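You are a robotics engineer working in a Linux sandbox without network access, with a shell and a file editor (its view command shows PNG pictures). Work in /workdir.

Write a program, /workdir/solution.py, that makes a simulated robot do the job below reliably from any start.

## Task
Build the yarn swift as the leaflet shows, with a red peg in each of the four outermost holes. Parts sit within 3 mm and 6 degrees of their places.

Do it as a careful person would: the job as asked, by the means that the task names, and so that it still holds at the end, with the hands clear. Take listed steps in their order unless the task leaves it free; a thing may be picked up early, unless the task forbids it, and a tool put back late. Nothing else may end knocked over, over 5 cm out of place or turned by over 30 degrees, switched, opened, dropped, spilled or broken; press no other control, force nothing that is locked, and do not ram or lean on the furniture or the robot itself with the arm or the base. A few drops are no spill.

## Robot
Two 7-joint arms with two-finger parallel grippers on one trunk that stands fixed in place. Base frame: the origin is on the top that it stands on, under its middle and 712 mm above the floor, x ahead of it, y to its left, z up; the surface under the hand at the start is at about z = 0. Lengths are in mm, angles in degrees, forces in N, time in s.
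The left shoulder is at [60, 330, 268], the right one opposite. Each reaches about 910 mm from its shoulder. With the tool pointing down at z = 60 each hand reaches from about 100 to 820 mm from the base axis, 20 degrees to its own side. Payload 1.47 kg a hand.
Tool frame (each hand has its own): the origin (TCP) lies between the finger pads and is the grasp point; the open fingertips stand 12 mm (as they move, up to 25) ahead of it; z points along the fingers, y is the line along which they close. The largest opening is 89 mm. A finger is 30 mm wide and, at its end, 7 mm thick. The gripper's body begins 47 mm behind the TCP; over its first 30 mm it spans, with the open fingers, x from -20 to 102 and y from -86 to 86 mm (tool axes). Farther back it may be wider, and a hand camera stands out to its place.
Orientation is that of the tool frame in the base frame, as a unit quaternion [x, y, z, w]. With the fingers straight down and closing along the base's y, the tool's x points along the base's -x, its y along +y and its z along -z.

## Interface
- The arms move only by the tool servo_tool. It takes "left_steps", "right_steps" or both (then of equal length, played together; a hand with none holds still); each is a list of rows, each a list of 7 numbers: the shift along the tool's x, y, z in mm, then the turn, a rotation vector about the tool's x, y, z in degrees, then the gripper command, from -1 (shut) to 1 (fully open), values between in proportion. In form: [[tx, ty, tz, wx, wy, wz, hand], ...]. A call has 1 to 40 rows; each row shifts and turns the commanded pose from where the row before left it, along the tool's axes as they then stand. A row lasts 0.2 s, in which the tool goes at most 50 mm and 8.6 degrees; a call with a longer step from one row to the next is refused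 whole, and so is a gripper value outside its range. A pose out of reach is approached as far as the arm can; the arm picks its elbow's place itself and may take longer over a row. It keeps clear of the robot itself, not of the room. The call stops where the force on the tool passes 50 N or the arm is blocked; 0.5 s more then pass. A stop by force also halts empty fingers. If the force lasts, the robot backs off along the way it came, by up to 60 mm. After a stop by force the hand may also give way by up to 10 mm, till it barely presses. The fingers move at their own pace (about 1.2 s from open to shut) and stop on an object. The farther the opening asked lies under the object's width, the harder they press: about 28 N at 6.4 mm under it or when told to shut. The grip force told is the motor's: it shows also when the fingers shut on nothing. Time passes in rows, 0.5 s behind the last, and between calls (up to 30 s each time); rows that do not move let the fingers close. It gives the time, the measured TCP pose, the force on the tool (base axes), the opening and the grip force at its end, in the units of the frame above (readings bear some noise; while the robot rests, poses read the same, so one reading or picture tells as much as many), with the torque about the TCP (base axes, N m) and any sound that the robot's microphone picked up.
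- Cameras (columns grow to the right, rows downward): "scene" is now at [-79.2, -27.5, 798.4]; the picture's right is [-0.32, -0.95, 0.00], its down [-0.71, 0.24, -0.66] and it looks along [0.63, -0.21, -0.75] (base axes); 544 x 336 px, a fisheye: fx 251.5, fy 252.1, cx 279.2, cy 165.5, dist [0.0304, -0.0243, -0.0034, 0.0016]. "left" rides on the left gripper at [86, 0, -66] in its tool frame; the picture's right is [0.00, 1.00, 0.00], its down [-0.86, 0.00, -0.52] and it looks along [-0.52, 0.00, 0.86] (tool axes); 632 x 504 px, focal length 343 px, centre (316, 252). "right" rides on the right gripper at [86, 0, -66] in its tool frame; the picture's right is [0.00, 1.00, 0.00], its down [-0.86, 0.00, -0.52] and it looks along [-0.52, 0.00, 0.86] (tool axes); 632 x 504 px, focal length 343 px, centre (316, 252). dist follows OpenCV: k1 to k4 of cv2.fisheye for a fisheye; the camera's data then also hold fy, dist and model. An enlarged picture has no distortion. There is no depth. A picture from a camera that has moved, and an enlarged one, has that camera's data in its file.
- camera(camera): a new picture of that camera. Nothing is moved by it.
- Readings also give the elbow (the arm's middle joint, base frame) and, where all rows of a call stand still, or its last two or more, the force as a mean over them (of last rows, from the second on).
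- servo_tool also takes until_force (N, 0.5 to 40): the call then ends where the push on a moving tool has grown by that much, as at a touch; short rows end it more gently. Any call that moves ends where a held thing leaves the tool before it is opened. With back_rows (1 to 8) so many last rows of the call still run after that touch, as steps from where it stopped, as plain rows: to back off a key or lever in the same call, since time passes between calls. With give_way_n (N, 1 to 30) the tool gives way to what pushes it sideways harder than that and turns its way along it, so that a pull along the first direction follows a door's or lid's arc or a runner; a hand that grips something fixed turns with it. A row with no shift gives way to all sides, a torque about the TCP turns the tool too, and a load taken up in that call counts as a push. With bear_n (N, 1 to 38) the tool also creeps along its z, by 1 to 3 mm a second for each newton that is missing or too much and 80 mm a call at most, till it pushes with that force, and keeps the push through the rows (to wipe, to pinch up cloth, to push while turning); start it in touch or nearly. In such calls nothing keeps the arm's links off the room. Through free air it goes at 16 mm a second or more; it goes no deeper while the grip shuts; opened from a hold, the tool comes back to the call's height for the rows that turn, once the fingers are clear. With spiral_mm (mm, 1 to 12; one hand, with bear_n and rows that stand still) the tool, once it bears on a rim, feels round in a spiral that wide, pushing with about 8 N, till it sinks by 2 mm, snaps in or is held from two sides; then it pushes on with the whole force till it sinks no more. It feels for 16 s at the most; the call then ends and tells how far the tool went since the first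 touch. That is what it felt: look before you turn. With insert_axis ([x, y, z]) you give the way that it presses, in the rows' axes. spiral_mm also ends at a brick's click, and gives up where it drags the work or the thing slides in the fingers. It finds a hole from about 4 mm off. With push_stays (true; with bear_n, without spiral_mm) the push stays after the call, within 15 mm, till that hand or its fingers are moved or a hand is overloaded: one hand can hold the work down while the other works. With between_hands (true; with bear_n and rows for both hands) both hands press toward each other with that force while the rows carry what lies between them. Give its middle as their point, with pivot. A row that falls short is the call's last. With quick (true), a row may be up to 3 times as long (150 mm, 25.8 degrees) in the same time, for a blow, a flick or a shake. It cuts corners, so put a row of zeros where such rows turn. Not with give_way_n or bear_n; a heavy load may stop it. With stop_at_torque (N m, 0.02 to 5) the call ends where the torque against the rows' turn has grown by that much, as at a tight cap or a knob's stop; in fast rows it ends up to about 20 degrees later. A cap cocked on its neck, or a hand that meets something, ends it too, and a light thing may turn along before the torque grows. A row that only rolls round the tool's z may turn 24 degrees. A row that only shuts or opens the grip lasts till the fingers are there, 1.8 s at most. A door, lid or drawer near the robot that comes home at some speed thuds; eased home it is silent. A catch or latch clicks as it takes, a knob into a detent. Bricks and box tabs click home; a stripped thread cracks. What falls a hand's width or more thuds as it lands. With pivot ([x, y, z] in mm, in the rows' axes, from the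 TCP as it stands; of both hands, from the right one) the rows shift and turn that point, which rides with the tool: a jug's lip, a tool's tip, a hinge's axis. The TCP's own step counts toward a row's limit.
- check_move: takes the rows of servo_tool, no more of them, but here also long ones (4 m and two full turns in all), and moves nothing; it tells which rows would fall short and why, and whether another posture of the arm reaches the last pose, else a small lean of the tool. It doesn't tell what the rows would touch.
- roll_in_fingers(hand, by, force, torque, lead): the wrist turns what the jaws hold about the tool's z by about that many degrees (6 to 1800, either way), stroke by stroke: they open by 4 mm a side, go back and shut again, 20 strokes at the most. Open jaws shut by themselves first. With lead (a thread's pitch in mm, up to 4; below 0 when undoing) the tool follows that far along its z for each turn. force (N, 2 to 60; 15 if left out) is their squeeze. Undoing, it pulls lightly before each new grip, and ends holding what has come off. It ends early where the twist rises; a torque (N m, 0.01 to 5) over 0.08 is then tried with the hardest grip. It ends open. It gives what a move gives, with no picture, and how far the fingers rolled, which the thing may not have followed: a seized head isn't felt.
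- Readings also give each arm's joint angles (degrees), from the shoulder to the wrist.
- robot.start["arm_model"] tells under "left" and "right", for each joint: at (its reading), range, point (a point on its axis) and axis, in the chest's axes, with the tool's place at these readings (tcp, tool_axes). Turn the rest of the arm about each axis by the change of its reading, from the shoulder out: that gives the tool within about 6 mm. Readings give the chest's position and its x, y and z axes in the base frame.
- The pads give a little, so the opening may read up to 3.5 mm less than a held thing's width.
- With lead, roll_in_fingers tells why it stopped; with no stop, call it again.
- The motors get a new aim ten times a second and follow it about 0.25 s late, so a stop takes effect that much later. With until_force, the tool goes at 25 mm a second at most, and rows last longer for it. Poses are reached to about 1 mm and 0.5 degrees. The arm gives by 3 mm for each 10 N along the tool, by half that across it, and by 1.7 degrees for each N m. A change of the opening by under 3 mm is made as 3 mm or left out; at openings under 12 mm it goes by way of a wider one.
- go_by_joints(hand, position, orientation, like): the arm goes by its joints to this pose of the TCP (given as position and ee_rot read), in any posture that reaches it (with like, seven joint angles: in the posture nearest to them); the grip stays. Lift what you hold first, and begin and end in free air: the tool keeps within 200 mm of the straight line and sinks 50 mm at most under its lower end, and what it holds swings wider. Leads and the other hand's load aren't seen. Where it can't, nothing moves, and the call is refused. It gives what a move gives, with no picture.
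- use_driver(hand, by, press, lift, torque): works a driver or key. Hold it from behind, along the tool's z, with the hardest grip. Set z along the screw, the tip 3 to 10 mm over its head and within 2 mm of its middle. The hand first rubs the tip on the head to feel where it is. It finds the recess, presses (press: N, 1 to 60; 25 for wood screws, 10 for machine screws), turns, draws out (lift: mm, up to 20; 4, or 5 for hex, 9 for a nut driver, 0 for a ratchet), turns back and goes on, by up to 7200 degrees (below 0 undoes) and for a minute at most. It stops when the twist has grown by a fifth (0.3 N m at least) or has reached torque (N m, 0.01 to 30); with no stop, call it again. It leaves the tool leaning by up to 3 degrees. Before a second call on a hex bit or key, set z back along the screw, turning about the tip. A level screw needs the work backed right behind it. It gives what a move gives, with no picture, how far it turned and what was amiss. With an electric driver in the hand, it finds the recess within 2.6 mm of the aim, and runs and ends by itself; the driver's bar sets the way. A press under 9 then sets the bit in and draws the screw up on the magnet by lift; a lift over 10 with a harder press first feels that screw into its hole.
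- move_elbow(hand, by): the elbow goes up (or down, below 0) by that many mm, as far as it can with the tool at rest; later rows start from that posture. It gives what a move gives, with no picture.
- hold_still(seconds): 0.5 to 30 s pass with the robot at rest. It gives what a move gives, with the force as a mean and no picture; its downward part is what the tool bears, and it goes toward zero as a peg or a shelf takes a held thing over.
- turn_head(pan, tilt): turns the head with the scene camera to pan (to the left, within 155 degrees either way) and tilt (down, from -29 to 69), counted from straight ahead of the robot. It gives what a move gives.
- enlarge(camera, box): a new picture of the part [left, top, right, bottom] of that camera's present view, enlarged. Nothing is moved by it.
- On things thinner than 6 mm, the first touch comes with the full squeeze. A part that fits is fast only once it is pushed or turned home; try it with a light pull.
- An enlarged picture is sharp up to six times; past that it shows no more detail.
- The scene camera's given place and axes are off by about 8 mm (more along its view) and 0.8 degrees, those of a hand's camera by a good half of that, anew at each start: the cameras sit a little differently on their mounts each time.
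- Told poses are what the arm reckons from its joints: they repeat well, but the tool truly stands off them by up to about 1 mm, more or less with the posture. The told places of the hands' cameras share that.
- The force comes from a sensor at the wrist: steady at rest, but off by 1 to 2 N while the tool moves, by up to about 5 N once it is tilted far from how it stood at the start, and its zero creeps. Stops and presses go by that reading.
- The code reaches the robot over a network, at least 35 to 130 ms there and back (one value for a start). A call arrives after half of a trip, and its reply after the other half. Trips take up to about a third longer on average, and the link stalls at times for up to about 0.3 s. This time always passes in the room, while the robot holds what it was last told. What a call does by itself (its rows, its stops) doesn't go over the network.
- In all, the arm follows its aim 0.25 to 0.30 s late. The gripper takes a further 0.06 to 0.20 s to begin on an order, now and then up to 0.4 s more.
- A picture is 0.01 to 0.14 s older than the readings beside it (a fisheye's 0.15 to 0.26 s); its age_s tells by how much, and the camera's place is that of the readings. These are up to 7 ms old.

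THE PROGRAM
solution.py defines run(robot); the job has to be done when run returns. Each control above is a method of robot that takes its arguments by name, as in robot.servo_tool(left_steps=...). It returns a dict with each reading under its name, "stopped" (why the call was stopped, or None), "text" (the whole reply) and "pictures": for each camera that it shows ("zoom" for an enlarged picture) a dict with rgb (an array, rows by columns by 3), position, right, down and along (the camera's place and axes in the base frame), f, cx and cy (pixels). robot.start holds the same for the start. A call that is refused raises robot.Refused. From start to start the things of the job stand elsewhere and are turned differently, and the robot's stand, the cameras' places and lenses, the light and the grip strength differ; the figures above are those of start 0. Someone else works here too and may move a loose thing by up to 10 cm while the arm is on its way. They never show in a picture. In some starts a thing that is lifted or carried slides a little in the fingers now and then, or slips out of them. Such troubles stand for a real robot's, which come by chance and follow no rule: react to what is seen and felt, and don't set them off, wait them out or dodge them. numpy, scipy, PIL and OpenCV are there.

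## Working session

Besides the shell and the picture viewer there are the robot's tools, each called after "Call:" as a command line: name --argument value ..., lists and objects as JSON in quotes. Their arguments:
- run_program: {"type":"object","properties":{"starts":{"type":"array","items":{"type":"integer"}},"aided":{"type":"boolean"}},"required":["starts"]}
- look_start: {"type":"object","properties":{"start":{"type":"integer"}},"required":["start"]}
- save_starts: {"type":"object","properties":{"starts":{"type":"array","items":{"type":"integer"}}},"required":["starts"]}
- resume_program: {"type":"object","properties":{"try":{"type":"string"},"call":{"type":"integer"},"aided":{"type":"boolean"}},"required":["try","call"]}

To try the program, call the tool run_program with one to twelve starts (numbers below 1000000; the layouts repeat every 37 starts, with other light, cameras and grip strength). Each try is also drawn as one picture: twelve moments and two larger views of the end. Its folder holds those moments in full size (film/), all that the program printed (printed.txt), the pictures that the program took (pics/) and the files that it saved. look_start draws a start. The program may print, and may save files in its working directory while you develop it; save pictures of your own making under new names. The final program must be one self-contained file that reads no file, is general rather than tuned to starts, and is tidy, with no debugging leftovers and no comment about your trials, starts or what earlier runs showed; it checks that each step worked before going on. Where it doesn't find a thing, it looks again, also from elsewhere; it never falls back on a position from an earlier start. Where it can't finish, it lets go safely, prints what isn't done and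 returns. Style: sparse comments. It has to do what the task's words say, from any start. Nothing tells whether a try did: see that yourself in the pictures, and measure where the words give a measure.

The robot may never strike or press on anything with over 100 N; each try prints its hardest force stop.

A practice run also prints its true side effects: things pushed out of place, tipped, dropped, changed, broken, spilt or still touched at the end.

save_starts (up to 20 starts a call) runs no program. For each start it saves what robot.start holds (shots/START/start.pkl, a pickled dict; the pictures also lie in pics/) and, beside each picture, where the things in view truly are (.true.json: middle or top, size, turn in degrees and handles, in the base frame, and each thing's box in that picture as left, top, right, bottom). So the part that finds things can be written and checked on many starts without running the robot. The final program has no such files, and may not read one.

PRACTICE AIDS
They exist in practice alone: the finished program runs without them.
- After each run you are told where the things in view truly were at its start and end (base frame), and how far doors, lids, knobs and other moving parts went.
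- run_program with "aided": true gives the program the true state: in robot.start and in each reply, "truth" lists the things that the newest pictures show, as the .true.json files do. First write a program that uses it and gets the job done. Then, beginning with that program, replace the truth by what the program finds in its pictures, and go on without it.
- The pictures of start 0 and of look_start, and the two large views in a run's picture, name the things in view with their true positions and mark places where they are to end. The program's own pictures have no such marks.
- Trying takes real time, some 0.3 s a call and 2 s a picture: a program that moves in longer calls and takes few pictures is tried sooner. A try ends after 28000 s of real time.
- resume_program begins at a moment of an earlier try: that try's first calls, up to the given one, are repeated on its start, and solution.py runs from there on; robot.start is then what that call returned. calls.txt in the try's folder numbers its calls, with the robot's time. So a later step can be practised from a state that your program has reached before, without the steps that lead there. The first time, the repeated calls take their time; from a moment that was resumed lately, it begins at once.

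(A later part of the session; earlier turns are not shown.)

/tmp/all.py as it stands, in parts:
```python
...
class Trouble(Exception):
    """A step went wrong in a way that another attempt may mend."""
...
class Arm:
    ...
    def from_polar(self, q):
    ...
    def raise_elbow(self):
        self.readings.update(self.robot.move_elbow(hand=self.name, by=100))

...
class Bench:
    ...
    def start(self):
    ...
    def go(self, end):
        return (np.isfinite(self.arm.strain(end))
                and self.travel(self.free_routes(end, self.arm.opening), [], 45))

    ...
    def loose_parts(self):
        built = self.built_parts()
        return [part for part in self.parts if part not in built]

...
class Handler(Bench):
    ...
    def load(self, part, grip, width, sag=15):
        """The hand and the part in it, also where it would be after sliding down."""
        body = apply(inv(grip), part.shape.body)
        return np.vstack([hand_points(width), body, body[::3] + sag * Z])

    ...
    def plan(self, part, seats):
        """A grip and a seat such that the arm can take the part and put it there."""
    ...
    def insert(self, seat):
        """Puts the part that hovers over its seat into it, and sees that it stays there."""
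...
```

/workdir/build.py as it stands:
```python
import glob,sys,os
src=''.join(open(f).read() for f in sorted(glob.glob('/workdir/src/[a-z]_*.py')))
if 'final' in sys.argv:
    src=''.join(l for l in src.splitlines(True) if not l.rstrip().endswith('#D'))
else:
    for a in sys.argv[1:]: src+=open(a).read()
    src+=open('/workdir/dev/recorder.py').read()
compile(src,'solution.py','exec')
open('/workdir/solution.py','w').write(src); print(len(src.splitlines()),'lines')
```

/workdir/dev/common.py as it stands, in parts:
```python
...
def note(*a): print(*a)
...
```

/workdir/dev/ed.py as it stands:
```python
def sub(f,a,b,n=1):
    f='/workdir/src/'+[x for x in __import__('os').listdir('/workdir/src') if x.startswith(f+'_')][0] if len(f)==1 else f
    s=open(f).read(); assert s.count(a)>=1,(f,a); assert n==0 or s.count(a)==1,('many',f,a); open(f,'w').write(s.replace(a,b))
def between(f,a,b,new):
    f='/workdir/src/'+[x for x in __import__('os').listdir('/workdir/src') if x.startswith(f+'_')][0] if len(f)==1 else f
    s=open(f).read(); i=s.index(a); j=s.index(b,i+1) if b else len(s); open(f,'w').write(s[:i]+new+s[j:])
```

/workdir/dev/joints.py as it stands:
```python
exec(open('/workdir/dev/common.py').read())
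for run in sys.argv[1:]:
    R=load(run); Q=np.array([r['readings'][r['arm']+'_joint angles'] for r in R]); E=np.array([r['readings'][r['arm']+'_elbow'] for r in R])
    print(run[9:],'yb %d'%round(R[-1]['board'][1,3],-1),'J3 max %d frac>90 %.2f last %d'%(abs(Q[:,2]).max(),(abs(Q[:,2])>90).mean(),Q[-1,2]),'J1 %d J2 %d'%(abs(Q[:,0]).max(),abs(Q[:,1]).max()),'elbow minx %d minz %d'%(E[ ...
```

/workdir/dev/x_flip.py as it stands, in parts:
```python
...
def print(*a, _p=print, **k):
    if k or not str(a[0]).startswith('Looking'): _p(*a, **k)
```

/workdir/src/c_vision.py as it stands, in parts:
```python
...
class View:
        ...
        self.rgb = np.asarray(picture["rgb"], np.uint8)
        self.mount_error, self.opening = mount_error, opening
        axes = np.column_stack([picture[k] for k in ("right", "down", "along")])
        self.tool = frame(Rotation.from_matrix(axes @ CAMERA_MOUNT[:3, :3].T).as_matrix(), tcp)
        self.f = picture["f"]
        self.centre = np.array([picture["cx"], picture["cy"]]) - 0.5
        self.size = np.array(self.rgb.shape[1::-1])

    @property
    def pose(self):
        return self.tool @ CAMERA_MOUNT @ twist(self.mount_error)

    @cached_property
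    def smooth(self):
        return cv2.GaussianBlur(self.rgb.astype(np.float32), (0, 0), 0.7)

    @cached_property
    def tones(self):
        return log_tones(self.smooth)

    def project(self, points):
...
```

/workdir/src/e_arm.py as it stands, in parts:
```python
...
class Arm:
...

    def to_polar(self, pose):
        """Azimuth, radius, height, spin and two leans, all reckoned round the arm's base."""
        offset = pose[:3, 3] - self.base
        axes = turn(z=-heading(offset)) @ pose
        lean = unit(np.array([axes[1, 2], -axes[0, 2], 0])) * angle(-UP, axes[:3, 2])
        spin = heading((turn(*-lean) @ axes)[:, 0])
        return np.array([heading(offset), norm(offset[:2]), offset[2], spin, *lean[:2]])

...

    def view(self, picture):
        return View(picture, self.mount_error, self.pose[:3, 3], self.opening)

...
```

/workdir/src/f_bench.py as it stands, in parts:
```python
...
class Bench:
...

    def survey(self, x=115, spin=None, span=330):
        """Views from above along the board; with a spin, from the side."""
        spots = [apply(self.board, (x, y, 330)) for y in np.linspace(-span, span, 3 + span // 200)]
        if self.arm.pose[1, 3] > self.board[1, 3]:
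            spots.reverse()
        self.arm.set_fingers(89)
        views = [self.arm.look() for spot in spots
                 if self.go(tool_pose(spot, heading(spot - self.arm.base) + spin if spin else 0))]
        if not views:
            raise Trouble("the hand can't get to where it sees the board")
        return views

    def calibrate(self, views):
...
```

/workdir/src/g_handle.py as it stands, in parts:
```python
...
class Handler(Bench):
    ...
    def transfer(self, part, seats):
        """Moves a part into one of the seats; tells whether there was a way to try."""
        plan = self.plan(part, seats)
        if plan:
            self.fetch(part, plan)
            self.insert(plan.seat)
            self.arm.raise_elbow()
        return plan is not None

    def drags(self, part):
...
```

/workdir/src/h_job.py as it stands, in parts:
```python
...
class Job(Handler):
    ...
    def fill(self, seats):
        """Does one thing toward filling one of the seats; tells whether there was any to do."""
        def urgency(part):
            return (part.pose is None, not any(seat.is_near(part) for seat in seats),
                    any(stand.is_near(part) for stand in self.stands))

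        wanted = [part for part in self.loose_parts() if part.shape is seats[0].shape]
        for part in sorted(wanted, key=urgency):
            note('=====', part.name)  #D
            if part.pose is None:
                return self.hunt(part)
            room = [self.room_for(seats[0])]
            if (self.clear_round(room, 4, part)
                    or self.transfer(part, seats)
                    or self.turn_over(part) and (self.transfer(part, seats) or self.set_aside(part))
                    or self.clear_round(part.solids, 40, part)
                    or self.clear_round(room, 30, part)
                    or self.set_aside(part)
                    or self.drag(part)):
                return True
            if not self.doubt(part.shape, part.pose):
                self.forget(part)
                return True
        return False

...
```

```bash
cd /workdir && cp -r src src_bak7 && cat dev/ed.py && python - <<'E'
exec(open('dev/ed.py').read())
sub('e','''    def to_polar(self, pose):''','''    @property
    def joints(self):
        return list(self.readings[f"{self.name}_joint angles"])

    def to_polar(self, pose):''')
sub('e','''    def view(self, picture):''','''    def unwind(self):
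        """With the upper arm upright, turns the two joints along it against each other."""
        self.raise_elbow()
        with suppress(self.robot.Refused):
            self.readings.update(self.robot.go_by_joints(
                hand=self.name, position=self.readings[f"{self.name}_position"],
                orientation=self.readings[f"{self.name}_ee_rot"],
                like=[float(self.to_polar(self.pose)[0]), 0, 0] + self.joints[3:]))

    def view(self, picture):''')
sub('f','''    def survey(self, x=115''','''    def ease_shoulder(self):
        """A shoulder that has wound itself round would soon meet its stops."""
        arm = self.arm
        upright = arm.from_polar((-55 * np.sign(arm.base[1]), 480, 330, 0, 0, 0))
        if abs(arm.joints[2]) > 70 and self.go(upright):
            note('unwind', arm.joints)  #D
            arm.unwind()
            note('unwound', arm.joints, arm.readings['text'][:300].replace('\\n', ' '))  #D

    def survey(self, x=115''')
sub('f','''            raise Trouble("the hand can't get to where it sees the board")
''','''            raise Trouble("the hand can't get to where it sees the board")
        self.ease_shoulder()
''')
sub('g','''            self.insert(plan.seat)
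            self.arm.raise_elbow()
''','''            self.insert(plan.seat)
            self.arm.raise_elbow()
            self.ease_shoulder()
''')
E
python build.py; cat lg.sh ev.sh
```

```text
def sub(f,a,b,n=1):
    f='/workdir/src/'+[x for x in __import__('os').listdir('/workdir/src') if x.startswith(f+'_')][0] if len(f)==1 else f
    s=open(f).read(); assert s.count(a)>=1,(f,a); assert n==0 or s.count(a)==1,('many',f,a); open(f,'w').write(s.replace(a,b))
def between(f,a,b,new):
    f='/workdir/src/'+[x for x in __import__('os').listdir('/workdir/src') if x.startswith(f+'_')][0] if len(f)==1 else f
    s=open(f).read(); i=s.index(a); j=s.index(b,i+1) if b else len(s); open(f,'w').write(s[:i]+new+s[j:])
2018 lines
#!/bin/bash
# compact log view: lg.sh RUN [from-regex] [lines]
sed -n "/${2:-.}/,\$p" runs/$1/log.txt | sed -E -e 's/\.0([], ])/\1/g' -e 's/  +/ /g' -e 's/\[ /[/g' -e 's/ \]/]/g' -e 's/the force on the tool changed by as much as was asked; the commanded pose now lies on the row.s line, as far along as the tool got/TOUCH/' -e 's/stopped in row ([0-9]+) \((left|right) hand\):/r\1/' -e 's/the held thing left the tool;[^[]*/LEFT THE TOOL /' -e 's/, / /g' | cut -c1-${W:-190} | head -${3:-60}
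#!/bin/bash
# events only: ev.sh RUN [from-regex] [lines]
W=${W:-160} ./lg.sh $1 "${2:-=====}" 5000 | grep -E "plan |set aside|TROUBLE|find |LEFT|limit|CRASH|real |no way|thud|MISS|\] [0-9][0-9]+ 0\.|DROP|drag" | awk '{k=$3 $4; if (k==p) n++; else {if(n>1) print "   (x" n+1 ")"; n=0}; if (n<2) print; p=k}' | head -${3:-40}
```

Call:
run_program --starts '[58,48,49,63]' --aided true

```text
start 58: the program ran to its end; ended at 1052 s after 674 calls; force stops 0; side effects: none; picture: runs/041_start58/film.png
truly, at the start (base frame, mm): swift cross foot middle [418.0, 156.0, 17.0], turned -156.0 degrees; swift spindle middle [255.0, 150.0, 50.0], turned -90.0 degrees; swift collar middle [269.0, 87.0, 17.0], turned -105.0 degrees; plain swift arm middle [158.0, -55.0, 15.0], turned -100.0 degrees; teal swift arm middle [163.0, -511.0, 15.0], turned 91.0 degrees; swift peg middle [255.0, -380.0, 53.0], turned -90.0 degrees; swift peg middle [255.0, -465.0, 53.0], turned -90.0 degrees; swift peg middle [345.0, -380.0, 53.0], turned -90.0 degrees; swift peg middle [345.0, -465.0, 53.0], turned -90.0 degrees; twine roll middle [624.0, -133.0, 246.0], turned -90.0 degrees; twine roll middle [624.0, -133.0, 322.0], turned -90.0 degrees; felt pen middle [612.0, 105.0, 302.0], turned 50.0 degrees; felt pen middle [629.0, 87.0, 295.0], turned -165.0 degrees; felt pen middle [625.0, 101.0, 298.0], turned -103.0 degrees; felt pen middle [612.0, 120.0, 302.0], turned -99.0 degrees; jute pouch middle [635.0, 107.0, 310.0], turned -90.0 degrees
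truly, at the end (base frame, mm): swift cross foot middle [285.0, -150.0, 18.0], turned -180.0 degrees; swift spindle middle [285.0, -150.0, 54.0], turned -124.0 degrees; swift collar middle [285.0, -150.0, 41.0], turned -127.0 degrees; plain swift arm middle [286.0, -150.0, 61.0], turned 135.0 degrees; teal swift arm middle [285.0, -150.0, 61.0], turned 45.0 degrees; swift peg middle [402.0, -34.0, 101.0], turned -31.0 degrees; swift peg middle [169.0, -34.0, 101.0], turned 15.0 degrees; swift peg middle [169.0, -267.0, 101.0], turned -45.0 degrees; swift peg middle [402.0, -267.0, 101.0], turned -60.0 degrees; felt pen middle [613.0, 136.0, 298.0], turned -100.0 degrees; felt pen middle [612.0, 120.0, 302.0], turned -99.0 degrees; felt pen middle [612.0, 105.0, 302.0], turned 50.0 degrees; felt pen middle [612.0, 76.0, 298.0], turned 56.0 degrees; jute pouch middle [635.0, 107.0, 310.0], turned -90.0 degrees; sealed crayon case middle [625.0, 337.0, 422.0], turned -90.0 degrees; paper towel roll middle [590.0, 633.0, 302.0], turned 90.0 degrees
Looking again: the arm fell short
Looking again: the arm fell short
Looking again: stopped in row 6 (right hand): the held thing left the tool; the commanded pose is now the measured one
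Looking again: the arm fell short
Looking again: the arm fell short
Looking again: stopped in row 5 (right hand): the held thing left the tool; the commanded pose is now the measured one
Looking again: the plain arm isn't where it was seen
The yarn swift is built.

start 48: the program ran to its end; ended at 557 s after 381 calls; force stops 0; side effects: none; picture: runs/041_start48/film.png
truly, at the start (base frame, mm): swift cross foot middle [387.0, 44.0, 18.0], turned -166.0 degrees; swift spindle middle [255.0, 50.0, 50.0], turned -90.0 degrees; swift collar middle [341.0, -76.0, 17.0], turned -164.0 degrees; plain swift arm middle [150.0, -55.0, 15.0], turned -90.0 degrees; teal swift arm middle [127.0, -571.0, 15.0], turned -71.0 degrees; swift peg middle [255.0, -480.0, 53.0], turned -90.0 degrees; swift peg middle [255.0, -565.0, 53.0], turned -90.0 degrees; swift peg middle [345.0, -480.0, 53.0], turned -90.0 degrees; swift peg middle [345.0, -565.0, 53.0], turned -90.0 degrees; jute pouch middle [635.0, 7.0, 310.0], turned -90.0 degrees; twine roll middle [624.0, -233.0, 246.0], turned -90.0 degrees; yarn swift leaflet middle [510.0, -250.0, 133.0], turned -90.0 degrees; twine roll middle [624.0, -233.0, 322.0], turned -90.0 degrees; twine roll middle [624.0, -297.0, 246.0], turned -90.0 degrees; big clear tub middle [624.0, -297.0, 296.0], turned -90.0 degrees; twine roll middle [624.0, -297.0, 322.0], turned -90.0 degrees
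truly, at the end (base frame, mm): swift cross foot middle [285.0, -250.0, 18.0], turned 180.0 degrees; swift spindle middle [285.0, -250.0, 54.0], turned -135.0 degrees; swift collar middle [285.0, -250.0, 41.0], turned 177.0 degrees; plain swift arm middle [285.0, -249.0, 61.0], turned 134.0 degrees; teal swift arm middle [286.0, -250.0, 61.0], turned 45.0 degrees; swift peg middle [403.0, -134.0, 101.0], turned -15.0 degrees; swift peg middle [170.0, -132.0, 101.0], turned 15.0 degrees; swift peg middle [169.0, -366.0, 101.0], turned -75.0 degrees; swift peg middle [401.0, -367.0, 101.0], turned -60.0 degrees; felt pen middle [612.0, 20.0, 302.0], turned -99.0 degrees; felt pen middle [612.0, 5.0, 302.0], turned 50.0 degrees; felt pen middle [612.0, -24.0, 298.0], turned 56.0 degrees; felt pen middle [629.0, -13.0, 295.0], turned -165.0 degrees; jute pouch middle [635.0, 7.0, 310.0], turned -90.0 degrees; paper towel roll middle [590.0, 533.0, 302.0], turned 90.0 degrees; sealed crayon case middle [625.0, 237.0, 422.0], turned -90.0 degrees
truly, parts that move: left socket flap turns from 0 (shut) to 95 (open) degrees: -0 at the start, -0 to -0 on the way, -0 at the end
Looking again: stopped in row 5 (right hand): the held thing left the tool; the commanded pose is now the measured one
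The yarn swift is built.

start 49: the program ran to its end; ended at 629 s after 416 calls; force stops 0; side effects: none; picture: runs/041_start49/film.png
truly, at the start (base frame, mm): swift cross foot middle [365.0, 110.0, 18.0], turned -90.0 degrees; swift spindle middle [255.0, 150.0, 50.0], turned -90.0 degrees; swift collar middle [205.0, 167.0, 17.0], turned 67.0 degrees; plain swift arm middle [150.0, 45.0, 15.0], turned -90.0 degrees; teal swift arm middle [209.0, -173.0, 15.0], turned -91.0 degrees; swift peg middle [255.0, -380.0, 53.0], turned -90.0 degrees; swift peg middle [255.0, -465.0, 53.0], turned -90.0 degrees; swift peg middle [345.0, -380.0, 53.0], turned -90.0 degrees; swift peg middle [345.0, -465.0, 53.0], turned -90.0 degrees; twine roll middle [623.0, -133.0, 246.0], turned -90.0 degrees; yarn swift leaflet middle [510.0, -150.0, 133.0], turned -90.0 degrees; twine roll middle [623.0, -133.0, 322.0], turned -90.0 degrees; twine roll middle [623.0, -197.0, 246.0], turned -90.0 degrees; coloured pencil middle [610.0, -521.0, 308.0], turned -146.0 degrees; coloured pencil middle [610.0, -501.0, 308.0], turned -133.0 degrees; jute pouch middle [635.0, 107.0, 310.0], turned -90.0 degrees
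truly, at the end (base frame, mm): swift cross foot middle [285.0, -150.0, 18.0], turned -180.0 degrees; swift spindle middle [285.0, -150.0, 54.0], turned -120.0 degrees; swift collar middle [285.0, -150.0, 41.0], turned 43.0 degrees; plain swift arm middle [285.0, -150.0, 61.0], turned 135.0 degrees; teal swift arm middle [285.0, -150.0, 61.0], turned -135.0 degrees; swift peg middle [401.0, -33.0, 101.0], turned -31.0 degrees; swift peg middle [168.0, -33.0, 101.0], turned 15.0 degrees; swift peg middle [169.0, -267.0, 101.0], turned -45.0 degrees; swift peg middle [401.0, -266.0, 101.0], turned -60.0 degrees; twine roll middle [623.0, -133.0, 322.0], turned -90.0 degrees; twine roll middle [623.0, -133.0, 246.0], turned -90.0 degrees; yarn swift leaflet middle [510.0, -150.0, 133.0], turned -90.0 degrees; paper towel roll middle [590.0, 633.0, 302.0], turned 90.0 degrees; swift bottom foot middle [285.0, -150.0, 18.0], turned -90.0 degrees; twine roll middle [623.0, -197.0, 322.0], turned -90.0 degrees; big clear tub middle [623.0, -197.0, 296.0], turned -90.0 degrees
The yarn swift is built.

start 63: the program ran to its end; ended at 619 s after 409 calls; force stops 0; side effects: none; picture: runs/041_start63/film.png
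truly, at the start (base frame, mm): swift cross foot middle [301.0, 136.0, 17.0], turned 179.0 degrees; swift collar middle [285.0, 2.0, 17.0], turned 122.0 degrees; plain swift arm middle [150.0, -55.0, 15.0], turned -90.0 degrees; teal swift arm middle [178.0, -528.0, 15.0], turned -80.0 degrees; swift peg middle [255.0, -480.0, 53.0], turned -90.0 degrees; swift peg middle [255.0, -565.0, 53.0], turned -90.0 degrees; swift peg middle [345.0, -480.0, 53.0], turned -90.0 degrees; swift peg middle [345.0, -565.0, 53.0], turned -90.0 degrees; jute pouch middle [635.0, 7.0, 310.0], turned -90.0 degrees; twine roll middle [623.0, -233.0, 246.0], turned -90.0 degrees; twine roll middle [623.0, -233.0, 322.0], turned -90.0 degrees; yarn swift leaflet middle [510.0, -250.0, 133.0], turned -90.0 degrees; twine roll middle [623.0, -297.0, 246.0], turned -90.0 degrees; big clear tub middle [623.0, -297.0, 296.0], turned -90.0 degrees; twine roll middle [623.0, -297.0, 322.0], turned -90.0 degrees; big tub lid middle [623.0, -297.0, 394.0], turned -90.0 degrees
truly, at the end (base frame, mm): swift cross foot middle [285.0, -250.0, 18.0], turned 180.0 degrees; swift spindle middle [285.0, -250.0, 54.0], turned -123.0 degrees; swift collar middle [285.0, -250.0, 41.0], turned 94.0 degrees; plain swift arm middle [285.0, -250.0, 61.0], turned 135.0 degrees; teal swift arm middle [285.0, -250.0, 61.0], turned 45.0 degrees; swift peg middle [402.0, -134.0, 101.0], turned -15.0 degrees; swift peg middle [169.0, -132.0, 101.0], turned 15.0 degrees; swift peg middle [167.0, -366.0, 101.0], turned -75.0 degrees; swift peg middle [400.0, -367.0, 101.0], turned -61.0 degrees; paper towel roll middle [590.0, 533.0, 302.0], turned 90.0 degrees; jute pouch middle [635.0, 7.0, 310.0], turned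 -90.0 degrees; sealed crayon case middle [625.0, 236.0, 422.0], turned -90.0 degrees; left socket flap middle [579.0, 500.0, 4.0], turned to -0.0 degrees (shut 0.0, open 95.0); twine roll middle [623.0, -233.0, 322.0], turned -90.0 degrees; twine roll middle [623.0, -233.0, 246.0], turned -90.0 degrees; yarn swift leaflet middle [510.0, -250.0, 133.0], turned -90.0 degrees
truly, parts that move: left socket flap turns from 0 (shut) to 95 (open) degrees: -0 at the start, -0 to -0 on the way, -0 at the end
The yarn swift is built.
```

```bash
cd /workdir && timeout 300 python dev/joints.py $(ls runs | grep ^041_); for r in 58 48 49 63; do echo == $r; grep -E "unw" runs/041_start$r/log.txt | cut -c1-260; done; W=230 ./ev.sh 041_start58; grep -n "OUT OF\|check" runs/041_start58/log.txt | cut -c1-250 | head -30
```

```text
48 yb -250 J3 max 72 frac>90 0.00 last 18 J1 73 J2 53 elbow minx -131 minz 484 first [-42. -13.   3.]
49 yb -150 J3 max 156 frac>90 0.98 last 129 J1 166 J2 88 elbow minx -182 minz 276 first [-28. -21.   5.]
58 yb -150 J3 max 174 frac>90 0.48 last 23 J1 175 J2 114 elbow minx -226 minz 156 first [-42. -24.  12.]
63 yb -250 J3 max 154 frac>90 0.89 last 120 J1 165 J2 81 elbow minx -205 minz 323 first [-43. -12.   4.]
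== 58
[20 33] unwind [-57.2, -0.5, 112.0, 99.9, 0.5, 79.9, -0.4]
[22 37] unwound [-51.6, -0.3, 106.4, 100.0, 0.4, 79.9, -0.4] t: 37.0 left_position: [253.4, 559.9, 330.1] left_ee_rot: [0.907, 0.422, 0.0, 0.001] left_contact_force: [0.3, 0.3, 0.0] left_torque: [-0.04, 0.04, 0.01] left_opening: 88.8 left_gripper_force: 0.1 le
[65 115] unwind [-82.9, -0.5, 137.6, 99.7, 0.4, 80.0, -0.1]
[67 119] unwound [-82.7, -0.4, 137.4, 99.8, 0.3, 79.9, -0.1] t: 119.2 left_position: [253.4, 559.8, 330.1] left_ee_rot: [0.907, 0.422, 0.0, 0.001] left_contact_force: [0.3, 0.6, -0.1] left_torque: [-0.08, 0.05, 0.01] left_opening: 88.8 left_gripper_force: 0.0 
[98 159] unwind [-93.5, -0.1, 148.4, 99.9, 0.1, 80.1, -0.2]
[100 164] unwound [-93.5, 0.0, 148.4, 100.0, 0.1, 80.0, -0.2] t: 164.0 left_position: [253.4, 559.9, 330.1] left_ee_rot: [0.907, 0.422, 0.0, 0.001] left_contact_force: [0.2, 0.4, -0.1] left_torque: [-0.05, 0.05, 0.01] left_opening: 88.8 left_gripper_force: 0.0
[131 205] unwind [-91.7, -0.2, 146.7, 100.0, 0.1, 79.8, 0.0]
[133 210] unwound [-91.6, -0.2, 146.5, 100.0, 0.1, 79.7, 0.0] t: 210.0 left_position: [253.4, 559.9, 330.1] left_ee_rot: [0.907, 0.422, 0.0, 0.001] left_contact_force: [0.2, 0.4, 0.2] left_torque: [-0.06, 0.02, 0.01] left_opening: 88.8 left_gripper_force: 0.1 
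[167 255] unwind [-84.3, -0.4, 139.2, 99.9, 0.4, 79.9, 0.0]
[169 260] unwound [-84.2, -0.4, 139.1, 99.8, 0.4, 80.0, 0.0] t: 259.6 left_position: [253.4, 559.9, 330.1] left_ee_rot: [0.907, 0.422, 0.0, 0.001] left_contact_force: [0.2, 0.4, 0.0] left_torque: [-0.05, 0.03, 0.01] left_opening: 88.8 left_gripper_force: 0.0 l
[196 299] unwind [-71.3, -0.5, 126.2, 99.9, 0.1, 79.9, -0.2]
[198 304] unwound [-71.1, -0.5, 126.0, 99.8, 0.1, 79.9, -0.2] t: 303.7 left_position: [253.4, 559.9, 330.1] left_ee_rot: [0.907, 0.422, 0.0, 0.001] left_contact_force: [-0.1, 0.7, 0.0] left_torque: [-0.1, 0.0, 0.02] left_opening: 88.8 left_gripper_force: 0.1 l
[225 345] unwind [-71.7, 0.3, 126.8, 100.6, -0.4, 79.4, 0.0]
[227 349] unwound [-71.6, 0.3, 126.7, 100.6, -0.3, 79.4, -0.1] t: 349.2 left_position: [253.4, 559.9, 330.1] left_ee_rot: [0.907, 0.422, 0.0, 0.001] left_contact_force: [0.1, 0.6, 0.0] left_torque: [-0.09, 0.01, 0.01] left_opening: 88.8 left_gripper_force: 0.1
[263 397] unwind [-70.4, -0.1, 125.4, 100.2, -0.1, 79.7, 0.3]
[265 402] unwound [-70.3, -0.1, 125.4, 100.2, -0.1, 79.7, 0.3] t: 401.6 left_position: [253.4, 559.9, 330.1] left_ee_rot: [0.907, 0.422, 0.0, 0.001] left_contact_force: [0.0, 0.4, 0.3] left_torque: [-0.06, 0.01, 0.01] left_opening: 88.8 left_gripper_force: 0.0
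[292 446] unwind [-61.6, -0.6, 116.2, 99.9, 0.6, 79.8, -0.5]
[294 450] unwound [-61.4, -0.6, 115.9, 99.9, 0.7, 79.8, -0.6] t: 449.8 left_position: [253.4, 559.9, 330.1] left_ee_rot: [0.907, 0.422, 0.0, 0.001] left_contact_force: [-0.3, 0.6, 0.1] left_torque: [-0.08, -0.03, 0.01] left_opening: 88.8 left_gripper_force: 0.
[321 491] unwind [-66.4, -0.3, 121.4, 99.9, -0.1, 79.9, -0.2]
[323 495] unwound [-66.3, -0.3, 121.3, 99.9, -0.1, 79.9, -0.2] t: 495.2 left_position: [253.4, 559.9, 330.1] left_ee_rot: [0.907, 0.422, 0.0, 0.001] left_contact_force: [-0.4, 0.5, 0.5] left_torque: [-0.06, -0.06, 0.0] left_opening: 88.8 left_gripper_force: 0.
[358 554] unwind [-63.4, -0.8, 117.8, 99.7, 0.9, 79.8, -0.5]
[360 558] unwound [-63.1, -0.7, 117.5, 99.7, 0.8, 79.9, -0.4] t: 558.4 left_position: [253.5, 559.8, 330.1] left_ee_rot: [0.907, 0.422, 0.0, 0.001] left_contact_force: [-0.3, 0.3, 0.2] left_torque: [-0.03, -0.04, -0.01] left_opening: 88.8 left_gripper_force: 0
== 48
[20 32] unwind [-27.6, 21.7, 96.6, 99.4, -22.1, 83.7, 17.1]
[22 36] unwound [36.9, 0.2, 18.4, 100.1, -0.7, 79.9, 0.5] t: 36.2 left_position: [328.3, 465.4, 329.6] left_ee_rot: [0.973, 0.229, 0.001, 0.002] left_contact_force: [0.4, -0.5, -0.6] left_torque: [0.08, 0.06, 0.0] left_opening: 88.8 left_gripper_force: 0.0 lef
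== 49
[65 117] unwind [-79.2, -0.2, 134.4, 100.1, 0.0, 80.0, 0.1]
[67 122] unwound [-79.1, -0.1, 134.4, 100.1, 0.0, 80.0, 0.1] t: 121.6 left_position: [226.4, 580.2, 330.3] left_ee_rot: [0.881, 0.473, 0.0, -0.001] left_contact_force: [0.0, 0.4, 0.0] left_torque: [-0.06, 0.0, 0.0] left_opening: 88.8 left_gripper_force: 0.0 le
[99 160] unwind [-80.0, -0.3, 134.9, 99.9, 0.1, 80.1, 0.0]
[101 164] unwound [-79.8, -0.3, 134.7, 99.8, 0.1, 80.1, 0.0] t: 164.2 left_position: [226.4, 580.2, 330.3] left_ee_rot: [0.881, 0.473, 0.0, -0.001] left_contact_force: [-0.1, 0.2, -0.1] left_torque: [-0.03, -0.02, -0.01] left_opening: 88.8 left_gripper_force: 
[132 200] unwind [-90.8, -0.1, 145.8, 100.1, 0.1, 79.7, -0.1]
[134 205] unwound [-90.7, -0.1, 145.7, 100.1, 0.1, 79.7, -0.1] t: 204.7 left_position: [226.4, 580.1, 330.3] left_ee_rot: [0.881, 0.473, 0.0, -0.001] left_contact_force: [0.2, 0.1, -0.4] left_torque: [-0.02, 0.02, 0.0] left_opening: 88.8 left_gripper_force: 0.
[168 248] unwind [-88.5, -0.3, 143.5, 99.9, 0.0, 79.9, 0.0]
[170 253] unwound [-88.3, -0.3, 143.2, 99.9, 0.0, 79.9, 0.1] t: 253.0 left_position: [226.4, 580.1, 330.3] left_ee_rot: [0.881, 0.473, 0.0, -0.001] left_contact_force: [0.0, 0.1, 0.0] left_torque: [-0.01, 0.0, 0.0] left_opening: 88.8 left_gripper_force: 0.0 le
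[201 294] unwind [-81.1, -0.4, 136.2, 99.8, 0.1, 79.9, 0.2]
[203 299] unwound [-80.9, -0.3, 136.0, 99.9, 0.0, 79.9, 0.2] t: 299.0 left_position: [226.4, 580.1, 330.3] left_ee_rot: [0.881, 0.473, 0.0, -0.001] left_contact_force: [0.1, 0.0, 0.2] left_torque: [0.0, 0.01, -0.01] left_opening: 88.8 left_gripper_force: 0.1 l
[237 347] unwind [-92.7, 0.0, 147.6, 100.2, 0.1, 79.7, 0.0]
[239 352] unwound [-92.6, 0.0, 147.6, 100.3, 0.1, 79.7, 0.0] t: 351.7 left_position: [226.5, 580.1, 330.3] left_ee_rot: [0.881, 0.473, 0.0, -0.001] left_contact_force: [0.0, -0.3, 0.2] left_torque: [0.04, 0.0, 0.0] left_opening: 88.8 left_gripper_force: 0.0 le
[278 410] unwind [-76.6, 0.0, 131.9, 100.3, -0.4, 79.6, 0.4]
[280 415] unwound [-76.6, 0.0, 131.9, 100.3, -0.4, 79.6, 0.4] t: 414.9 left_position: [226.5, 580.1, 330.3] left_ee_rot: [0.881, 0.473, 0.0, -0.001] left_contact_force: [0.4, -0.4, 0.0] left_torque: [0.05, 0.06, 0.0] left_opening: 88.8 left_gripper_force: 0.1 
[319 472] unwind [-89.3, -0.2, 144.1, 100.0, 0.2, 79.8, 0.1]
[321 477] unwound [-89.3, -0.2, 144.0, 100.0, 0.2, 79.8, 0.1] t: 476.6 left_position: [226.4, 580.1, 330.3] left_ee_rot: [0.881, 0.473, 0.0, -0.001] left_contact_force: [-0.2, -0.6, 0.3] left_torque: [0.09, -0.03, -0.02] left_opening: 88.8 left_gripper_force: 
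[357 537] unwind [-83.4, -0.2, 138.6, 100.0, -0.2, 79.8, 0.0]
[359 542] unwound [-83.4, -0.2, 138.6, 100.0, -0.2, 79.8, 0.0] t: 541.8 left_position: [226.4, 580.1, 330.3] left_ee_rot: [0.881, 0.473, 0.0, -0.001] left_contact_force: [-0.3, -0.4, 0.3] left_torque: [0.06, -0.03, -0.01] left_opening: 88.8 left_gripper_force:
[395 598] unwind [-99.6, -0.5, 154.5, 99.6, 0.0, 80.1, 0.0]
[397 603] unwound [-99.4, -0.4, 154.2, 99.6, 0.0, 80.1, 0.0] t: 602.9 left_position: [226.4, 580.1, 330.3] left_ee_rot: [0.881, 0.473, 0.0, -0.001] left_contact_force: [0.0, -0.3, 0.3] left_torque: [0.04, 0.01, -0.01] left_opening: 88.8 left_gripper_force: 0.0
[414 625] unwind [-72.7, 0.0, 127.6, 100.0, 0.3, 79.9, 0.0]
[416 629] unwound [-72.6, 0.1, 127.5, 100.0, 0.3, 79.8, 0.0] t: 628.8 left_position: [226.5, 580.0, 330.2] left_ee_rot: [0.881, 0.473, 0.0, -0.001] left_contact_force: [-0.6, -0.5, 0.3] left_torque: [0.07, -0.08, -0.01] left_opening: 88.8 left_gripper_force: 0
== 63
[20 31] unwind [-27.5, 20.4, 95.6, 99.2, -20.6, 83.4, 16.2]
[22 34] unwound [9.6, 0.2, 45.6, 100.0, -0.5, 79.9, 0.5] t: 34.1 left_position: [327.6, 465.0, 329.9] left_ee_rot: [0.973, 0.233, 0.0, 0.001] left_contact_force: [0.1, 0.1, 0.3] left_torque: [-0.02, 0.0, 0.0] left_opening: 88.7 left_gripper_force: 0.0 left_joi
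[66 110] unwind [-93.8, 0.5, 149.2, 100.6, -0.5, 79.5, 0.3]
[68 114] unwound [-93.6, 0.5, 149.0, 100.5, -0.5, 79.6, 0.3] t: 114.2 left_position: [327.6, 464.8, 330.0] left_ee_rot: [0.973, 0.233, 0.0, 0.001] left_contact_force: [0.1, -0.2, 0.3] left_torque: [0.02, 0.01, 0.01] left_opening: 88.7 left_gripper_force: 0.0 l
[105 154] unwind [-92.5, 0.0, 147.5, 100.1, 0.0, 79.8, 0.0]
[107 158] unwound [-92.5, 0.1, 147.4, 100.1, 0.0, 79.8, 0.0] t: 158.5 left_position: [327.6, 464.9, 330.0] left_ee_rot: [0.973, 0.233, 0.0, 0.001] left_contact_force: [0.2, 0.1, 0.3] left_torque: [-0.03, 0.03, 0.01] left_opening: 88.7 left_gripper_force: 0.1 l
[138 199] unwind [-94.0, -0.4, 148.8, 99.6, 0.3, 80.2, -0.1]
[140 204] unwound [-93.8, -0.4, 148.7, 99.6, 0.3, 80.3, -0.1] t: 203.5 left_position: [327.6, 464.8, 330.0] left_ee_rot: [0.973, 0.233, 0.0, 0.001] left_contact_force: [0.2, -0.1, 0.1] left_torque: [0.01, 0.02, 0.01] left_opening: 88.7 left_gripper_force: 0.1 
[171 244] unwind [-90.5, -0.2, 145.3, 100.0, 0.2, 79.7, 0.0]
[173 248] unwound [-90.3, -0.1, 145.1, 99.9, 0.2, 79.9, 0.0] t: 248.1 left_position: [327.6, 464.8, 330.0] left_ee_rot: [0.973, 0.233, 0.0, 0.001] left_contact_force: [0.2, -0.1, 0.3] left_torque: [0.03, 0.03, 0.01] left_opening: 88.7 left_gripper_force: 0.0 l
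[227 334] unwind [-94.4, -0.3, 149.2, 99.7, 0.2, 80.1, 0.0]
[229 339] unwound [-94.4, -0.3, 149.1, 99.7, 0.2, 80.1, 0.0] t: 339.0 left_position: [327.6, 464.8, 330.0] left_ee_rot: [0.973, 0.233, 0.0, 0.001] left_contact_force: [-0.2, 0.2, 0.3] left_torque: [-0.02, -0.04, 0.03] left_opening: 88.7 left_gripper_force: 0.1
[268 397] unwind [-80.1, -0.1, 135.2, 99.9, -0.2, 79.9, 0.1]
[270 401] unwound [-80.1, -0.1, 135.2, 99.9, -0.2, 79.8, 0.1] t: 401.1 left_position: [327.6, 464.9, 330.0] left_ee_rot: [0.973, 0.233, 0.0, 0.001] left_contact_force: [-0.3, 0.1, 0.5] left_torque: [-0.01, -0.05, 0.03] left_opening: 88.7 left_gripper_force: 0.
[309 460] unwind [-95.9, 0.0, 150.7, 99.9, 0.0, 80.0, 0.0]
[311 464] unwound [-95.9, 0.0, 150.6, 99.9, 0.0, 80.0, 0.0] t: 464.1 left_position: [327.6, 464.8, 330.0] left_ee_rot: [0.973, 0.233, 0.0, 0.001] left_contact_force: [-0.1, 0.1, 0.7] left_torque: [0.0, -0.03, 0.02] left_opening: 88.7 left_gripper_force: 0.0 le
[350 527] unwind [-83.9, -0.2, 138.7, 100.1, 0.4, 79.6, -0.4]
[352 531] unwound [-83.8, -0.2, 138.6, 100.0, 0.4, 79.7, -0.4] t: 531.2 left_position: [327.6, 464.8, 330.0] left_ee_rot: [0.973, 0.233, 0.0, 0.001] left_contact_force: [-0.1, 0.3, 1.1] left_torque: [-0.05, -0.03, 0.03] left_opening: 88.7 left_gripper_force: 0
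[388 588] unwind [-95.8, -0.3, 150.6, 99.6, 0.4, 80.2, -0.5]
[390 592] unwound [-95.8, -0.3, 150.6, 99.5, 0.4, 80.4, -0.5] t: 592.4 left_position: [327.6, 464.7, 329.9] left_ee_rot: [0.973, 0.233, 0.0, 0.001] left_contact_force: [-0.4, 0.0, 1.0] left_torque: [-0.01, -0.07, 0.03] left_opening: 88.7 left_gripper_force: 0.
[407 614] unwind [-69.3, -0.4, 124.1, 99.8, 0.3, 79.9, -0.1]
[409 618] unwound [-69.2, -0.4, 124.0, 99.7, 0.3, 80.0, -0.1] t: 618.5 left_position: [327.6, 464.7, 330.0] left_ee_rot: [0.973, 0.233, 0.0, 0.001] left_contact_force: [-0.2, 0.0, 1.0] left_torque: [-0.01, -0.04, 0.03] left_opening: 88.7 left_gripper_force: 0.
[33 54] plan cross foot 1.3 0 24 [0. 0. 30.] [55.7 567.5 33.3 -32.2 1.9 1.8] [44.7 255.7 32.2 -44.7 -0. 0.] z 108
[68 119] plan spindle 0 0 24 [-0. 0.1 50.] [67.9 517.9 83. 7.1 -0.2 0.4] [38.6 287.6 85.8 6.5 -0. -0.] z 133
[81 135] MISS spindle [25 26] 1 0.55 [-0.9 -2.8 1.8 0.1 -0.8 0.] T [255 149 80] -94.0/1 e[-0.4 -2.1 21.2]
[81 135] locate spindle [25 26] 55 0.91 [0.1 -0.8 -19.4 0.6 -0.3 -0.] T [255 149 80] -94.0/1 e[0.6 -0.1 -0.1]
[101 164] plan collar 0 0 24 [0. 0. 30.] [63.4 465.8 34.2 -5.7 -0.2 -1.1] [38.6 287.8 56.7 -8.6 -0. 0.] z 64
[134 210] plan plain arm 1.3 0 24 [0. 0. 30.] [71.5 330.3 32.8 8.4 -0. -0.] [31. 294.6 78.3 -76. -0. 0.] z 173
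[170 260] plan teal arm 1.3 0 24 [0. 0. 30.] [-65. 243.2 32.7 -24.6 0. -0.] [39.4 326.8 79. 5.1 -0. -0.] z 223
[179 277] TROUBLE the arm fell short
[199 304] plan teal arm 1.3 0 24 [0. 0. 30.] [-65. 243.4 32.7 -24.6 0.2 -0.] [39.4 326.6 79.1 5.1 -0. -0.] z 223
[208 322] TROUBLE the arm fell short
[230 349] plan teal arm 3.1 4 24 [0. 0. 30.] [-66.4 256.9 32.6 -23.2 0. 0.] [39.6 341.6 79. 4.8 -0. -0.] z 223
[245 375] .servo_tool r6 LEFT THE TOOL [163.2 -564.5 196.3] [-0.1 0.5 -0.4] 0.0
[245 375] TROUBLE r6 LEFT THE TOOL 
[265 402] MISS teal arm [87 88 89 90] 1 0.25 [-1.4 0.2 0.2 0.7 -0.2 -1.1] T [145 -516 14] 84.0/2 e[16.8 5.6 30.7]
[265 402] MISS teal arm [87 88 89 90] 1 0.10 [-2. -0.4 0.1 0.2 0. -0.8] T [145 -516 14] 84.0/2 e[137.8 365.9 47.1]
[265 402] find teal arm 8 0.93 T [145 -516 14] 84.0/2 e[-0. -0.9 -0.1]
[266 402] plan teal arm 4.1 0 24 [0. 0. 30.] [-71.9 253.8 30.3 -24.4 0.9 1.5] [39.6 341.8 79. 4.8 -0. -0.] z 220
[275 423] TROUBLE the arm fell short
[295 450] plan teal arm 5.7 0 24 [0. 0. 30.] [-73.2 267.4 30.1 -23.2 1. 1.5] [39.8 356.8 79.2 4.6 -0. -0.] z 220
[304 468] TROUBLE the arm fell short
[324 495] plan teal arm 5 0 24 [0. 0. 30.] [-70.5 241.7 34. -25.7 7.4 15.] [39.4 328.3 82.1 5. -1.3 14.9] z 284
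[340 529] .servo_tool r5 LEFT THE TOOL [312.9 -121 185.9] [-0.2 0.4 -0.1] 0.0
[340 529] TROUBLE r5 LEFT THE TOOL 
[360 558] MISS spindle [113 114 115 116] 1 0.33 [0.5 0.5 -0.4 0.5 0.2 -0.] T [282 -147 55] -123.0/8 e[3. -2.4 -1.6]
[360 558] MISS plain arm [113 114 115 116] 1 0.22 [-4. 3.8 -0.4 -0.2 -0.3 -1.9] T [280 -145 66] 135.0/17 e[0.7 -0.9 -5.4]
[360 558] MISS teal arm [113 114 115 116] 1 0.20 [0.3 -5.3 0.7 0.3 0.1 2.7] T [163 -74 41] -121.0/160 e[-16.3 -447.3 3.5]
[360 558] MISS plain arm [113 114 115 116] 11 0.26 [-3. 4.5 3.1 0.1 0.1 20.9] T [280 -145 66] 135.0/17 e[2.3 -0.9 -2.]
[360 558] find plain arm 8 0.47 T [280 -145 66] 135.0/17 e[144. 164.9 -5.3]
[368 573] MISS plain arm [118 120] 2 0.34 [2.9 -0.1 -0.9 7.6 -170.6 38.9] T [280 -145 66] 135.0/17 e[146.9 164.8 -6.2]
[368 573] find plain arm 8 0.40 T [280 -145 66] 135.0/17 e[-311.7 -91.4 26.8]
[368 573] MISS plain arm [113 114 115 116] 2 0.49 [-3.3 -3.4 4.4 -128.1 87.8 -75.] T [280 -145 66] 135.0/17 e[-315. -94.8 31.2]
[368 573] find plain arm 8 0.17 T [280 -145 66] 135.0/17 e[144. 164.9 -5.3]
[368 573] find teal arm 8 0.48 T [163 -74 41] -121.0/160 e[2.8 -1.9 5.9]
[392 605] MISS spindle [125 126 127 128 129] 1 0.39 [1.9 -0.1 -0.7 0.1 0.4 0.] T [282 -147 55] -123.0/8 e[4.3 -3. -1.9]
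[392 605] MISS collar [125 126 127 128 129] 1 0.52 [-0.1 0.2 0.2 -0.8 -0.7 -0.] T [284 -148 43] -126.0/7 e[-0.4 -0.2 0.3]
[392 605] MISS plain arm [125 126 127 128 129] 11 0.25 [-2.5 6.5 -0.6 0.9 1.2 23.4] T [280 -145 66] 135.0/17 e[2.8 0.9 -5.8]
[392 605] find plain arm 8 0.89 T [280 -145 66] 135.0/17 e[0.2 -0.5 0.3]
[392 605] set aside teal arm
[393 605] plan teal arm 8.6 0 12 [0. 0. 30.] [68.6 312.9 71.5 -14. -16.5 9.8] [-60.2 272.3 35.3 60.2 -13. 7.5] z 211
[424 659] plan plain arm 2.1 0 24 [-3.8 1.9 68.7] [33.5 290. 94.5 -78.2 -14.8 -8.4] [31. 294.9 78.9 -75.9 0. 0.] z 163
118:[179 277]    .servo_tool None  OUT OF REACH [164.8, -551.6, 43.7] [0.1, 0.4, 0.3] 56.4
138:[208 322]    .servo_tool None  OUT OF REACH [165.1, -551.1, 43.3] [0.0, 0.5, 0.2] 56.1
154:[228 349]    .check right hand would fall short: row 17 (row 17: joint 1, 2 at its end (1 is at the shoulder); short by 9.0 mm and 0.0 degrees; another posture of the arm
155:[229 349]    .check right hand would fall short: row 17 (row 17: joint 1, 2 at its end (1 is at the shoulder); short by 9.0 mm and 0.0 degrees; another posture of the arm
184:[275 423]    .servo_tool None  OUT OF REACH [140.2, -571.4, 65.0] [0.2, 0.5, 0.2] 56.1
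204:[304 468]    .servo_tool None  OUT OF REACH [139.0, -586.2, 50.1] [0.0, 0.3, 0.3] 56.1
303:[474 749]    .check right hand would fall short: row 18 (row 18: the arm would meet the other arm; short by 39.0 mm and 0.0 degrees; no clear posture reaches the last pos
304:[476 749]    .check right hand would fall short: row 30 (row 30: the arm would meet the other arm; short by 32.0 mm and 0.0 degrees; no clear posture reaches the last pos
```

```bash
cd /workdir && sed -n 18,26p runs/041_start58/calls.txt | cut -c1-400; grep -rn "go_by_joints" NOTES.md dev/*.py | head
```

```text
18 29.7 s camera
19 29.9 s check_move
20 32.9 s servo_tool
21 33.9 s move_elbow
22 37.0 s go_by_joints
23 37.4 s check_move
24 42.3 s servo_tool
25 42.4 s camera
26 42.6 s check_move
dev/mini.py:39:            s.last=s.r.go_by_joints(hand=h,position=[float(v) for v in p],orientation=[float(v) for v in Rot.from_matrix(R).as_quat()],**kw)
```

```bash
cd /workdir && cat > dev/x_joint.py <<'E'


def run(robot):
    rd = dict(robot.start)
    class R: pass
    import pickle
    if 'arm_model' not in robot.start:
        robot.start['arm_model'] = pickle.load(open('/workdir/shots/1/start.pkl', 'rb'))['arm_model']
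    arm = Arm(robot, 'right', rd)
    print(arm.joints)
    def gj(q, like):
        P = arm.from_polar(q)
        t = rd['t']
        try:
            r = robot.go_by_joints(hand='right', position=P[:3, 3].tolist(), orientation=Rotation.from_matrix(P[:3, :3]).as_quat().tolist(), like=like)
            rd.update(r)
            print(q, like, '->', arm.joints, '%.1f s' % (r['t'] - t), [l for l in r['text'].split('\n') if not l.startswith(('left_', 'right_', 'chest', 'head', 't:'))])
        except robot.Refused as e:
            print(q, 'refused', e)
    gj((55, 480, 330, 0, 0, 0), [55, 0, 0, 100, 0, 80, 0])
    gj((55, 440, 330, 0, 0, 0), [55, -8, 0, 108, 0, 80, 0])
    gj((55, 380, 330, 0, 0, 0), [55, -20, 0, 120, 0, 80, 0])
    gj((55, 540, 330, 0, 0, 0), [55, 12, 0, 88, 0, 80, 0])
    gj((20, 320, 330, 0, 0, 0), [20, -32, 0, 128, 0, 83, 0])
E
python build.py dev/x_joint.py
```

```text
2042 lines
```

Call:
resume_program --try "041_start58" --call 67

```text
start 58: the program ran to its end; ended at 132 s after 5 calls; force stops 0; side effects: none; picture: runs/042_start58/film.png
truly, at the start (base frame, mm): swift cross foot middle [418.0, 156.0, 17.0], turned -156.0 degrees; swift spindle middle [255.0, 150.0, 50.0], turned -90.0 degrees; swift collar middle [269.0, 87.0, 17.0], turned -105.0 degrees; plain swift arm middle [158.0, -55.0, 15.0], turned -100.0 degrees; teal swift arm middle [163.0, -511.0, 15.0], turned 91.0 degrees; swift peg middle [255.0, -380.0, 53.0], turned -90.0 degrees; swift peg middle [255.0, -465.0, 53.0], turned -90.0 degrees; swift peg middle [345.0, -380.0, 53.0], turned -90.0 degrees; swift peg middle [345.0, -465.0, 53.0], turned -90.0 degrees; twine roll middle [624.0, -133.0, 246.0], turned -90.0 degrees; twine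 roll middle [624.0, -133.0, 322.0], turned -90.0 degrees; felt pen middle [612.0, 105.0, 302.0], turned 50.0 degrees; felt pen middle [629.0, 87.0, 295.0], turned -165.0 degrees; felt pen middle [625.0, 101.0, 298.0], turned -103.0 degrees; felt pen middle [612.0, 120.0, 302.0], turned -99.0 degrees; jute pouch middle [635.0, 107.0, 310.0], turned -90.0 degrees
truly, at the end (base frame, mm): swift cross foot middle [285.0, -150.0, 18.0], turned -180.0 degrees; swift collar middle [269.0, 87.0, 17.0], turned -105.0 degrees; plain swift arm middle [158.0, -55.0, 15.0], turned -100.0 degrees; teal swift arm middle [163.0, -511.0, 15.0], turned 91.0 degrees; swift peg middle [255.0, -380.0, 53.0], turned -90.0 degrees; swift peg middle [255.0, -465.0, 53.0], turned -90.0 degrees; swift peg middle [345.0, -380.0, 53.0], turned -90.0 degrees; swift peg middle [345.0, -465.0, 53.0], turned -90.0 degrees; twine roll middle [624.0, -197.0, 322.0], turned -90.0 degrees; twine roll middle [624.0, -261.0, 322.0], turned -90.0 degrees; big clear tub middle [624.0, -197.0, 296.0], turned -90.0 degrees; big tub lid middle [624.0, -197.0, 394.0], turned -90.0 degrees; twine roll middle [624.0, -133.0, 322.0], turned -90.0 degrees; twine roll middle [624.0, -197.0, 246.0], turned -90.0 degrees; twine roll middle [624.0, -133.0, 246.0], turned -90.0 degrees; yarn swift leaflet middle [510.0, -150.0, 133.0], turned -90.0 degrees
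[-82.7, -0.4, 137.4, 99.8, 0.3, 79.9, -0.1]
(55, 480, 330, 0, 0, 0) [55, 0, 0, 100, 0, 80, 0] -> [-82.4, -0.3, 137.3, 99.9, 0.2, 79.9, 0.1] 3.5 s []
(55, 440, 330, 0, 0, 0) [55, -8, 0, 108, 0, 80, 0] -> [52.3, -7.7, 2.6, 108.6, 0.2, 78.9, -0.2] 3.5 s []
(55, 380, 330, 0, 0, 0) [55, -20, 0, 120, 0, 80, 0] -> [51.8, -19.6, 2.7, 120.0, 0.8, 79.4, -0.8] 1.1 s []
(55, 540, 330, 0, 0, 0) [55, 12, 0, 88, 0, 80, 0] -> [51.3, 12.5, 4.4, 84.7, -1.1, 82.8, 0.7] 1.8 s []
(20, 320, 330, 0, 0, 0) [20, -32, 0, 128, 0, 83, 0] -> [19.5, -30.9, 0.5, 128.7, 0.3, 81.9, 0.0] 2.4 s []
```

```bash
cd /workdir && python - <<'E'
exec(open('dev/ed.py').read())
between('e','    def unwind(self):','    def view(self, picture):','''    def unwind(self, azimuth, radius, height):
        """Goes to a pose by the joints, so that the third ends in the middle of its range."""
        pose = self.from_polar((azimuth, radius, height, 0, 0, 0))
        with suppress(self.robot.Refused):
            self.readings.update(self.robot.go_by_joints(
                hand=self.name, position=pose[:3, 3].tolist(),
                orientation=Rotation.from_matrix(pose[:3, :3]).as_quat().tolist(),
                like=[float(azimuth), -15, 0, 115, 0, 80, 0]))

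''')
between('f','    def ease_shoulder(self):','    def survey(self, x=115','''    def ease_shoulder(self):
        """Unwinds a shoulder that is on its way to its stops, from where the upper arm is upright."""
        arm, azimuth = self.arm, -55 * np.sign(self.arm.base[1])
        if abs(arm.joints[2]) > 55 and self.go(arm.from_polar((azimuth, 480, 330, 0, 0, 0))):
            arm.raise_elbow()
            note('unwind', arm.joints)  #D
            for radius in (440, 380):
                arm.unwind(azimuth, radius, 330)
            note('unwound', arm.joints)  #D

''')
sub('f','''where it sees the board")
        self.ease_shoulder()
''','''where it sees the board")
''')
sub('f','''with a spin, from the side."""
''','''with a spin, from the side."""
        self.ease_shoulder()
''')
sub('f','"""Unwinds a shoulder that is on its way to its stops, from where the upper arm is upright."""','"""Unwinds a shoulder that heads for its stops, from where the upper arm stands upright."""')
sub('g','''            self.arm.raise_elbow()
            self.ease_shoulder()
''','''            self.arm.raise_elbow()
''')
sub('h','''        wanted = [part for part in self.loose_parts()''','''        self.ease_shoulder()
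        wanted = [part for part in self.loose_parts()''')
E
python build.py
```

```text
2019 lines
```

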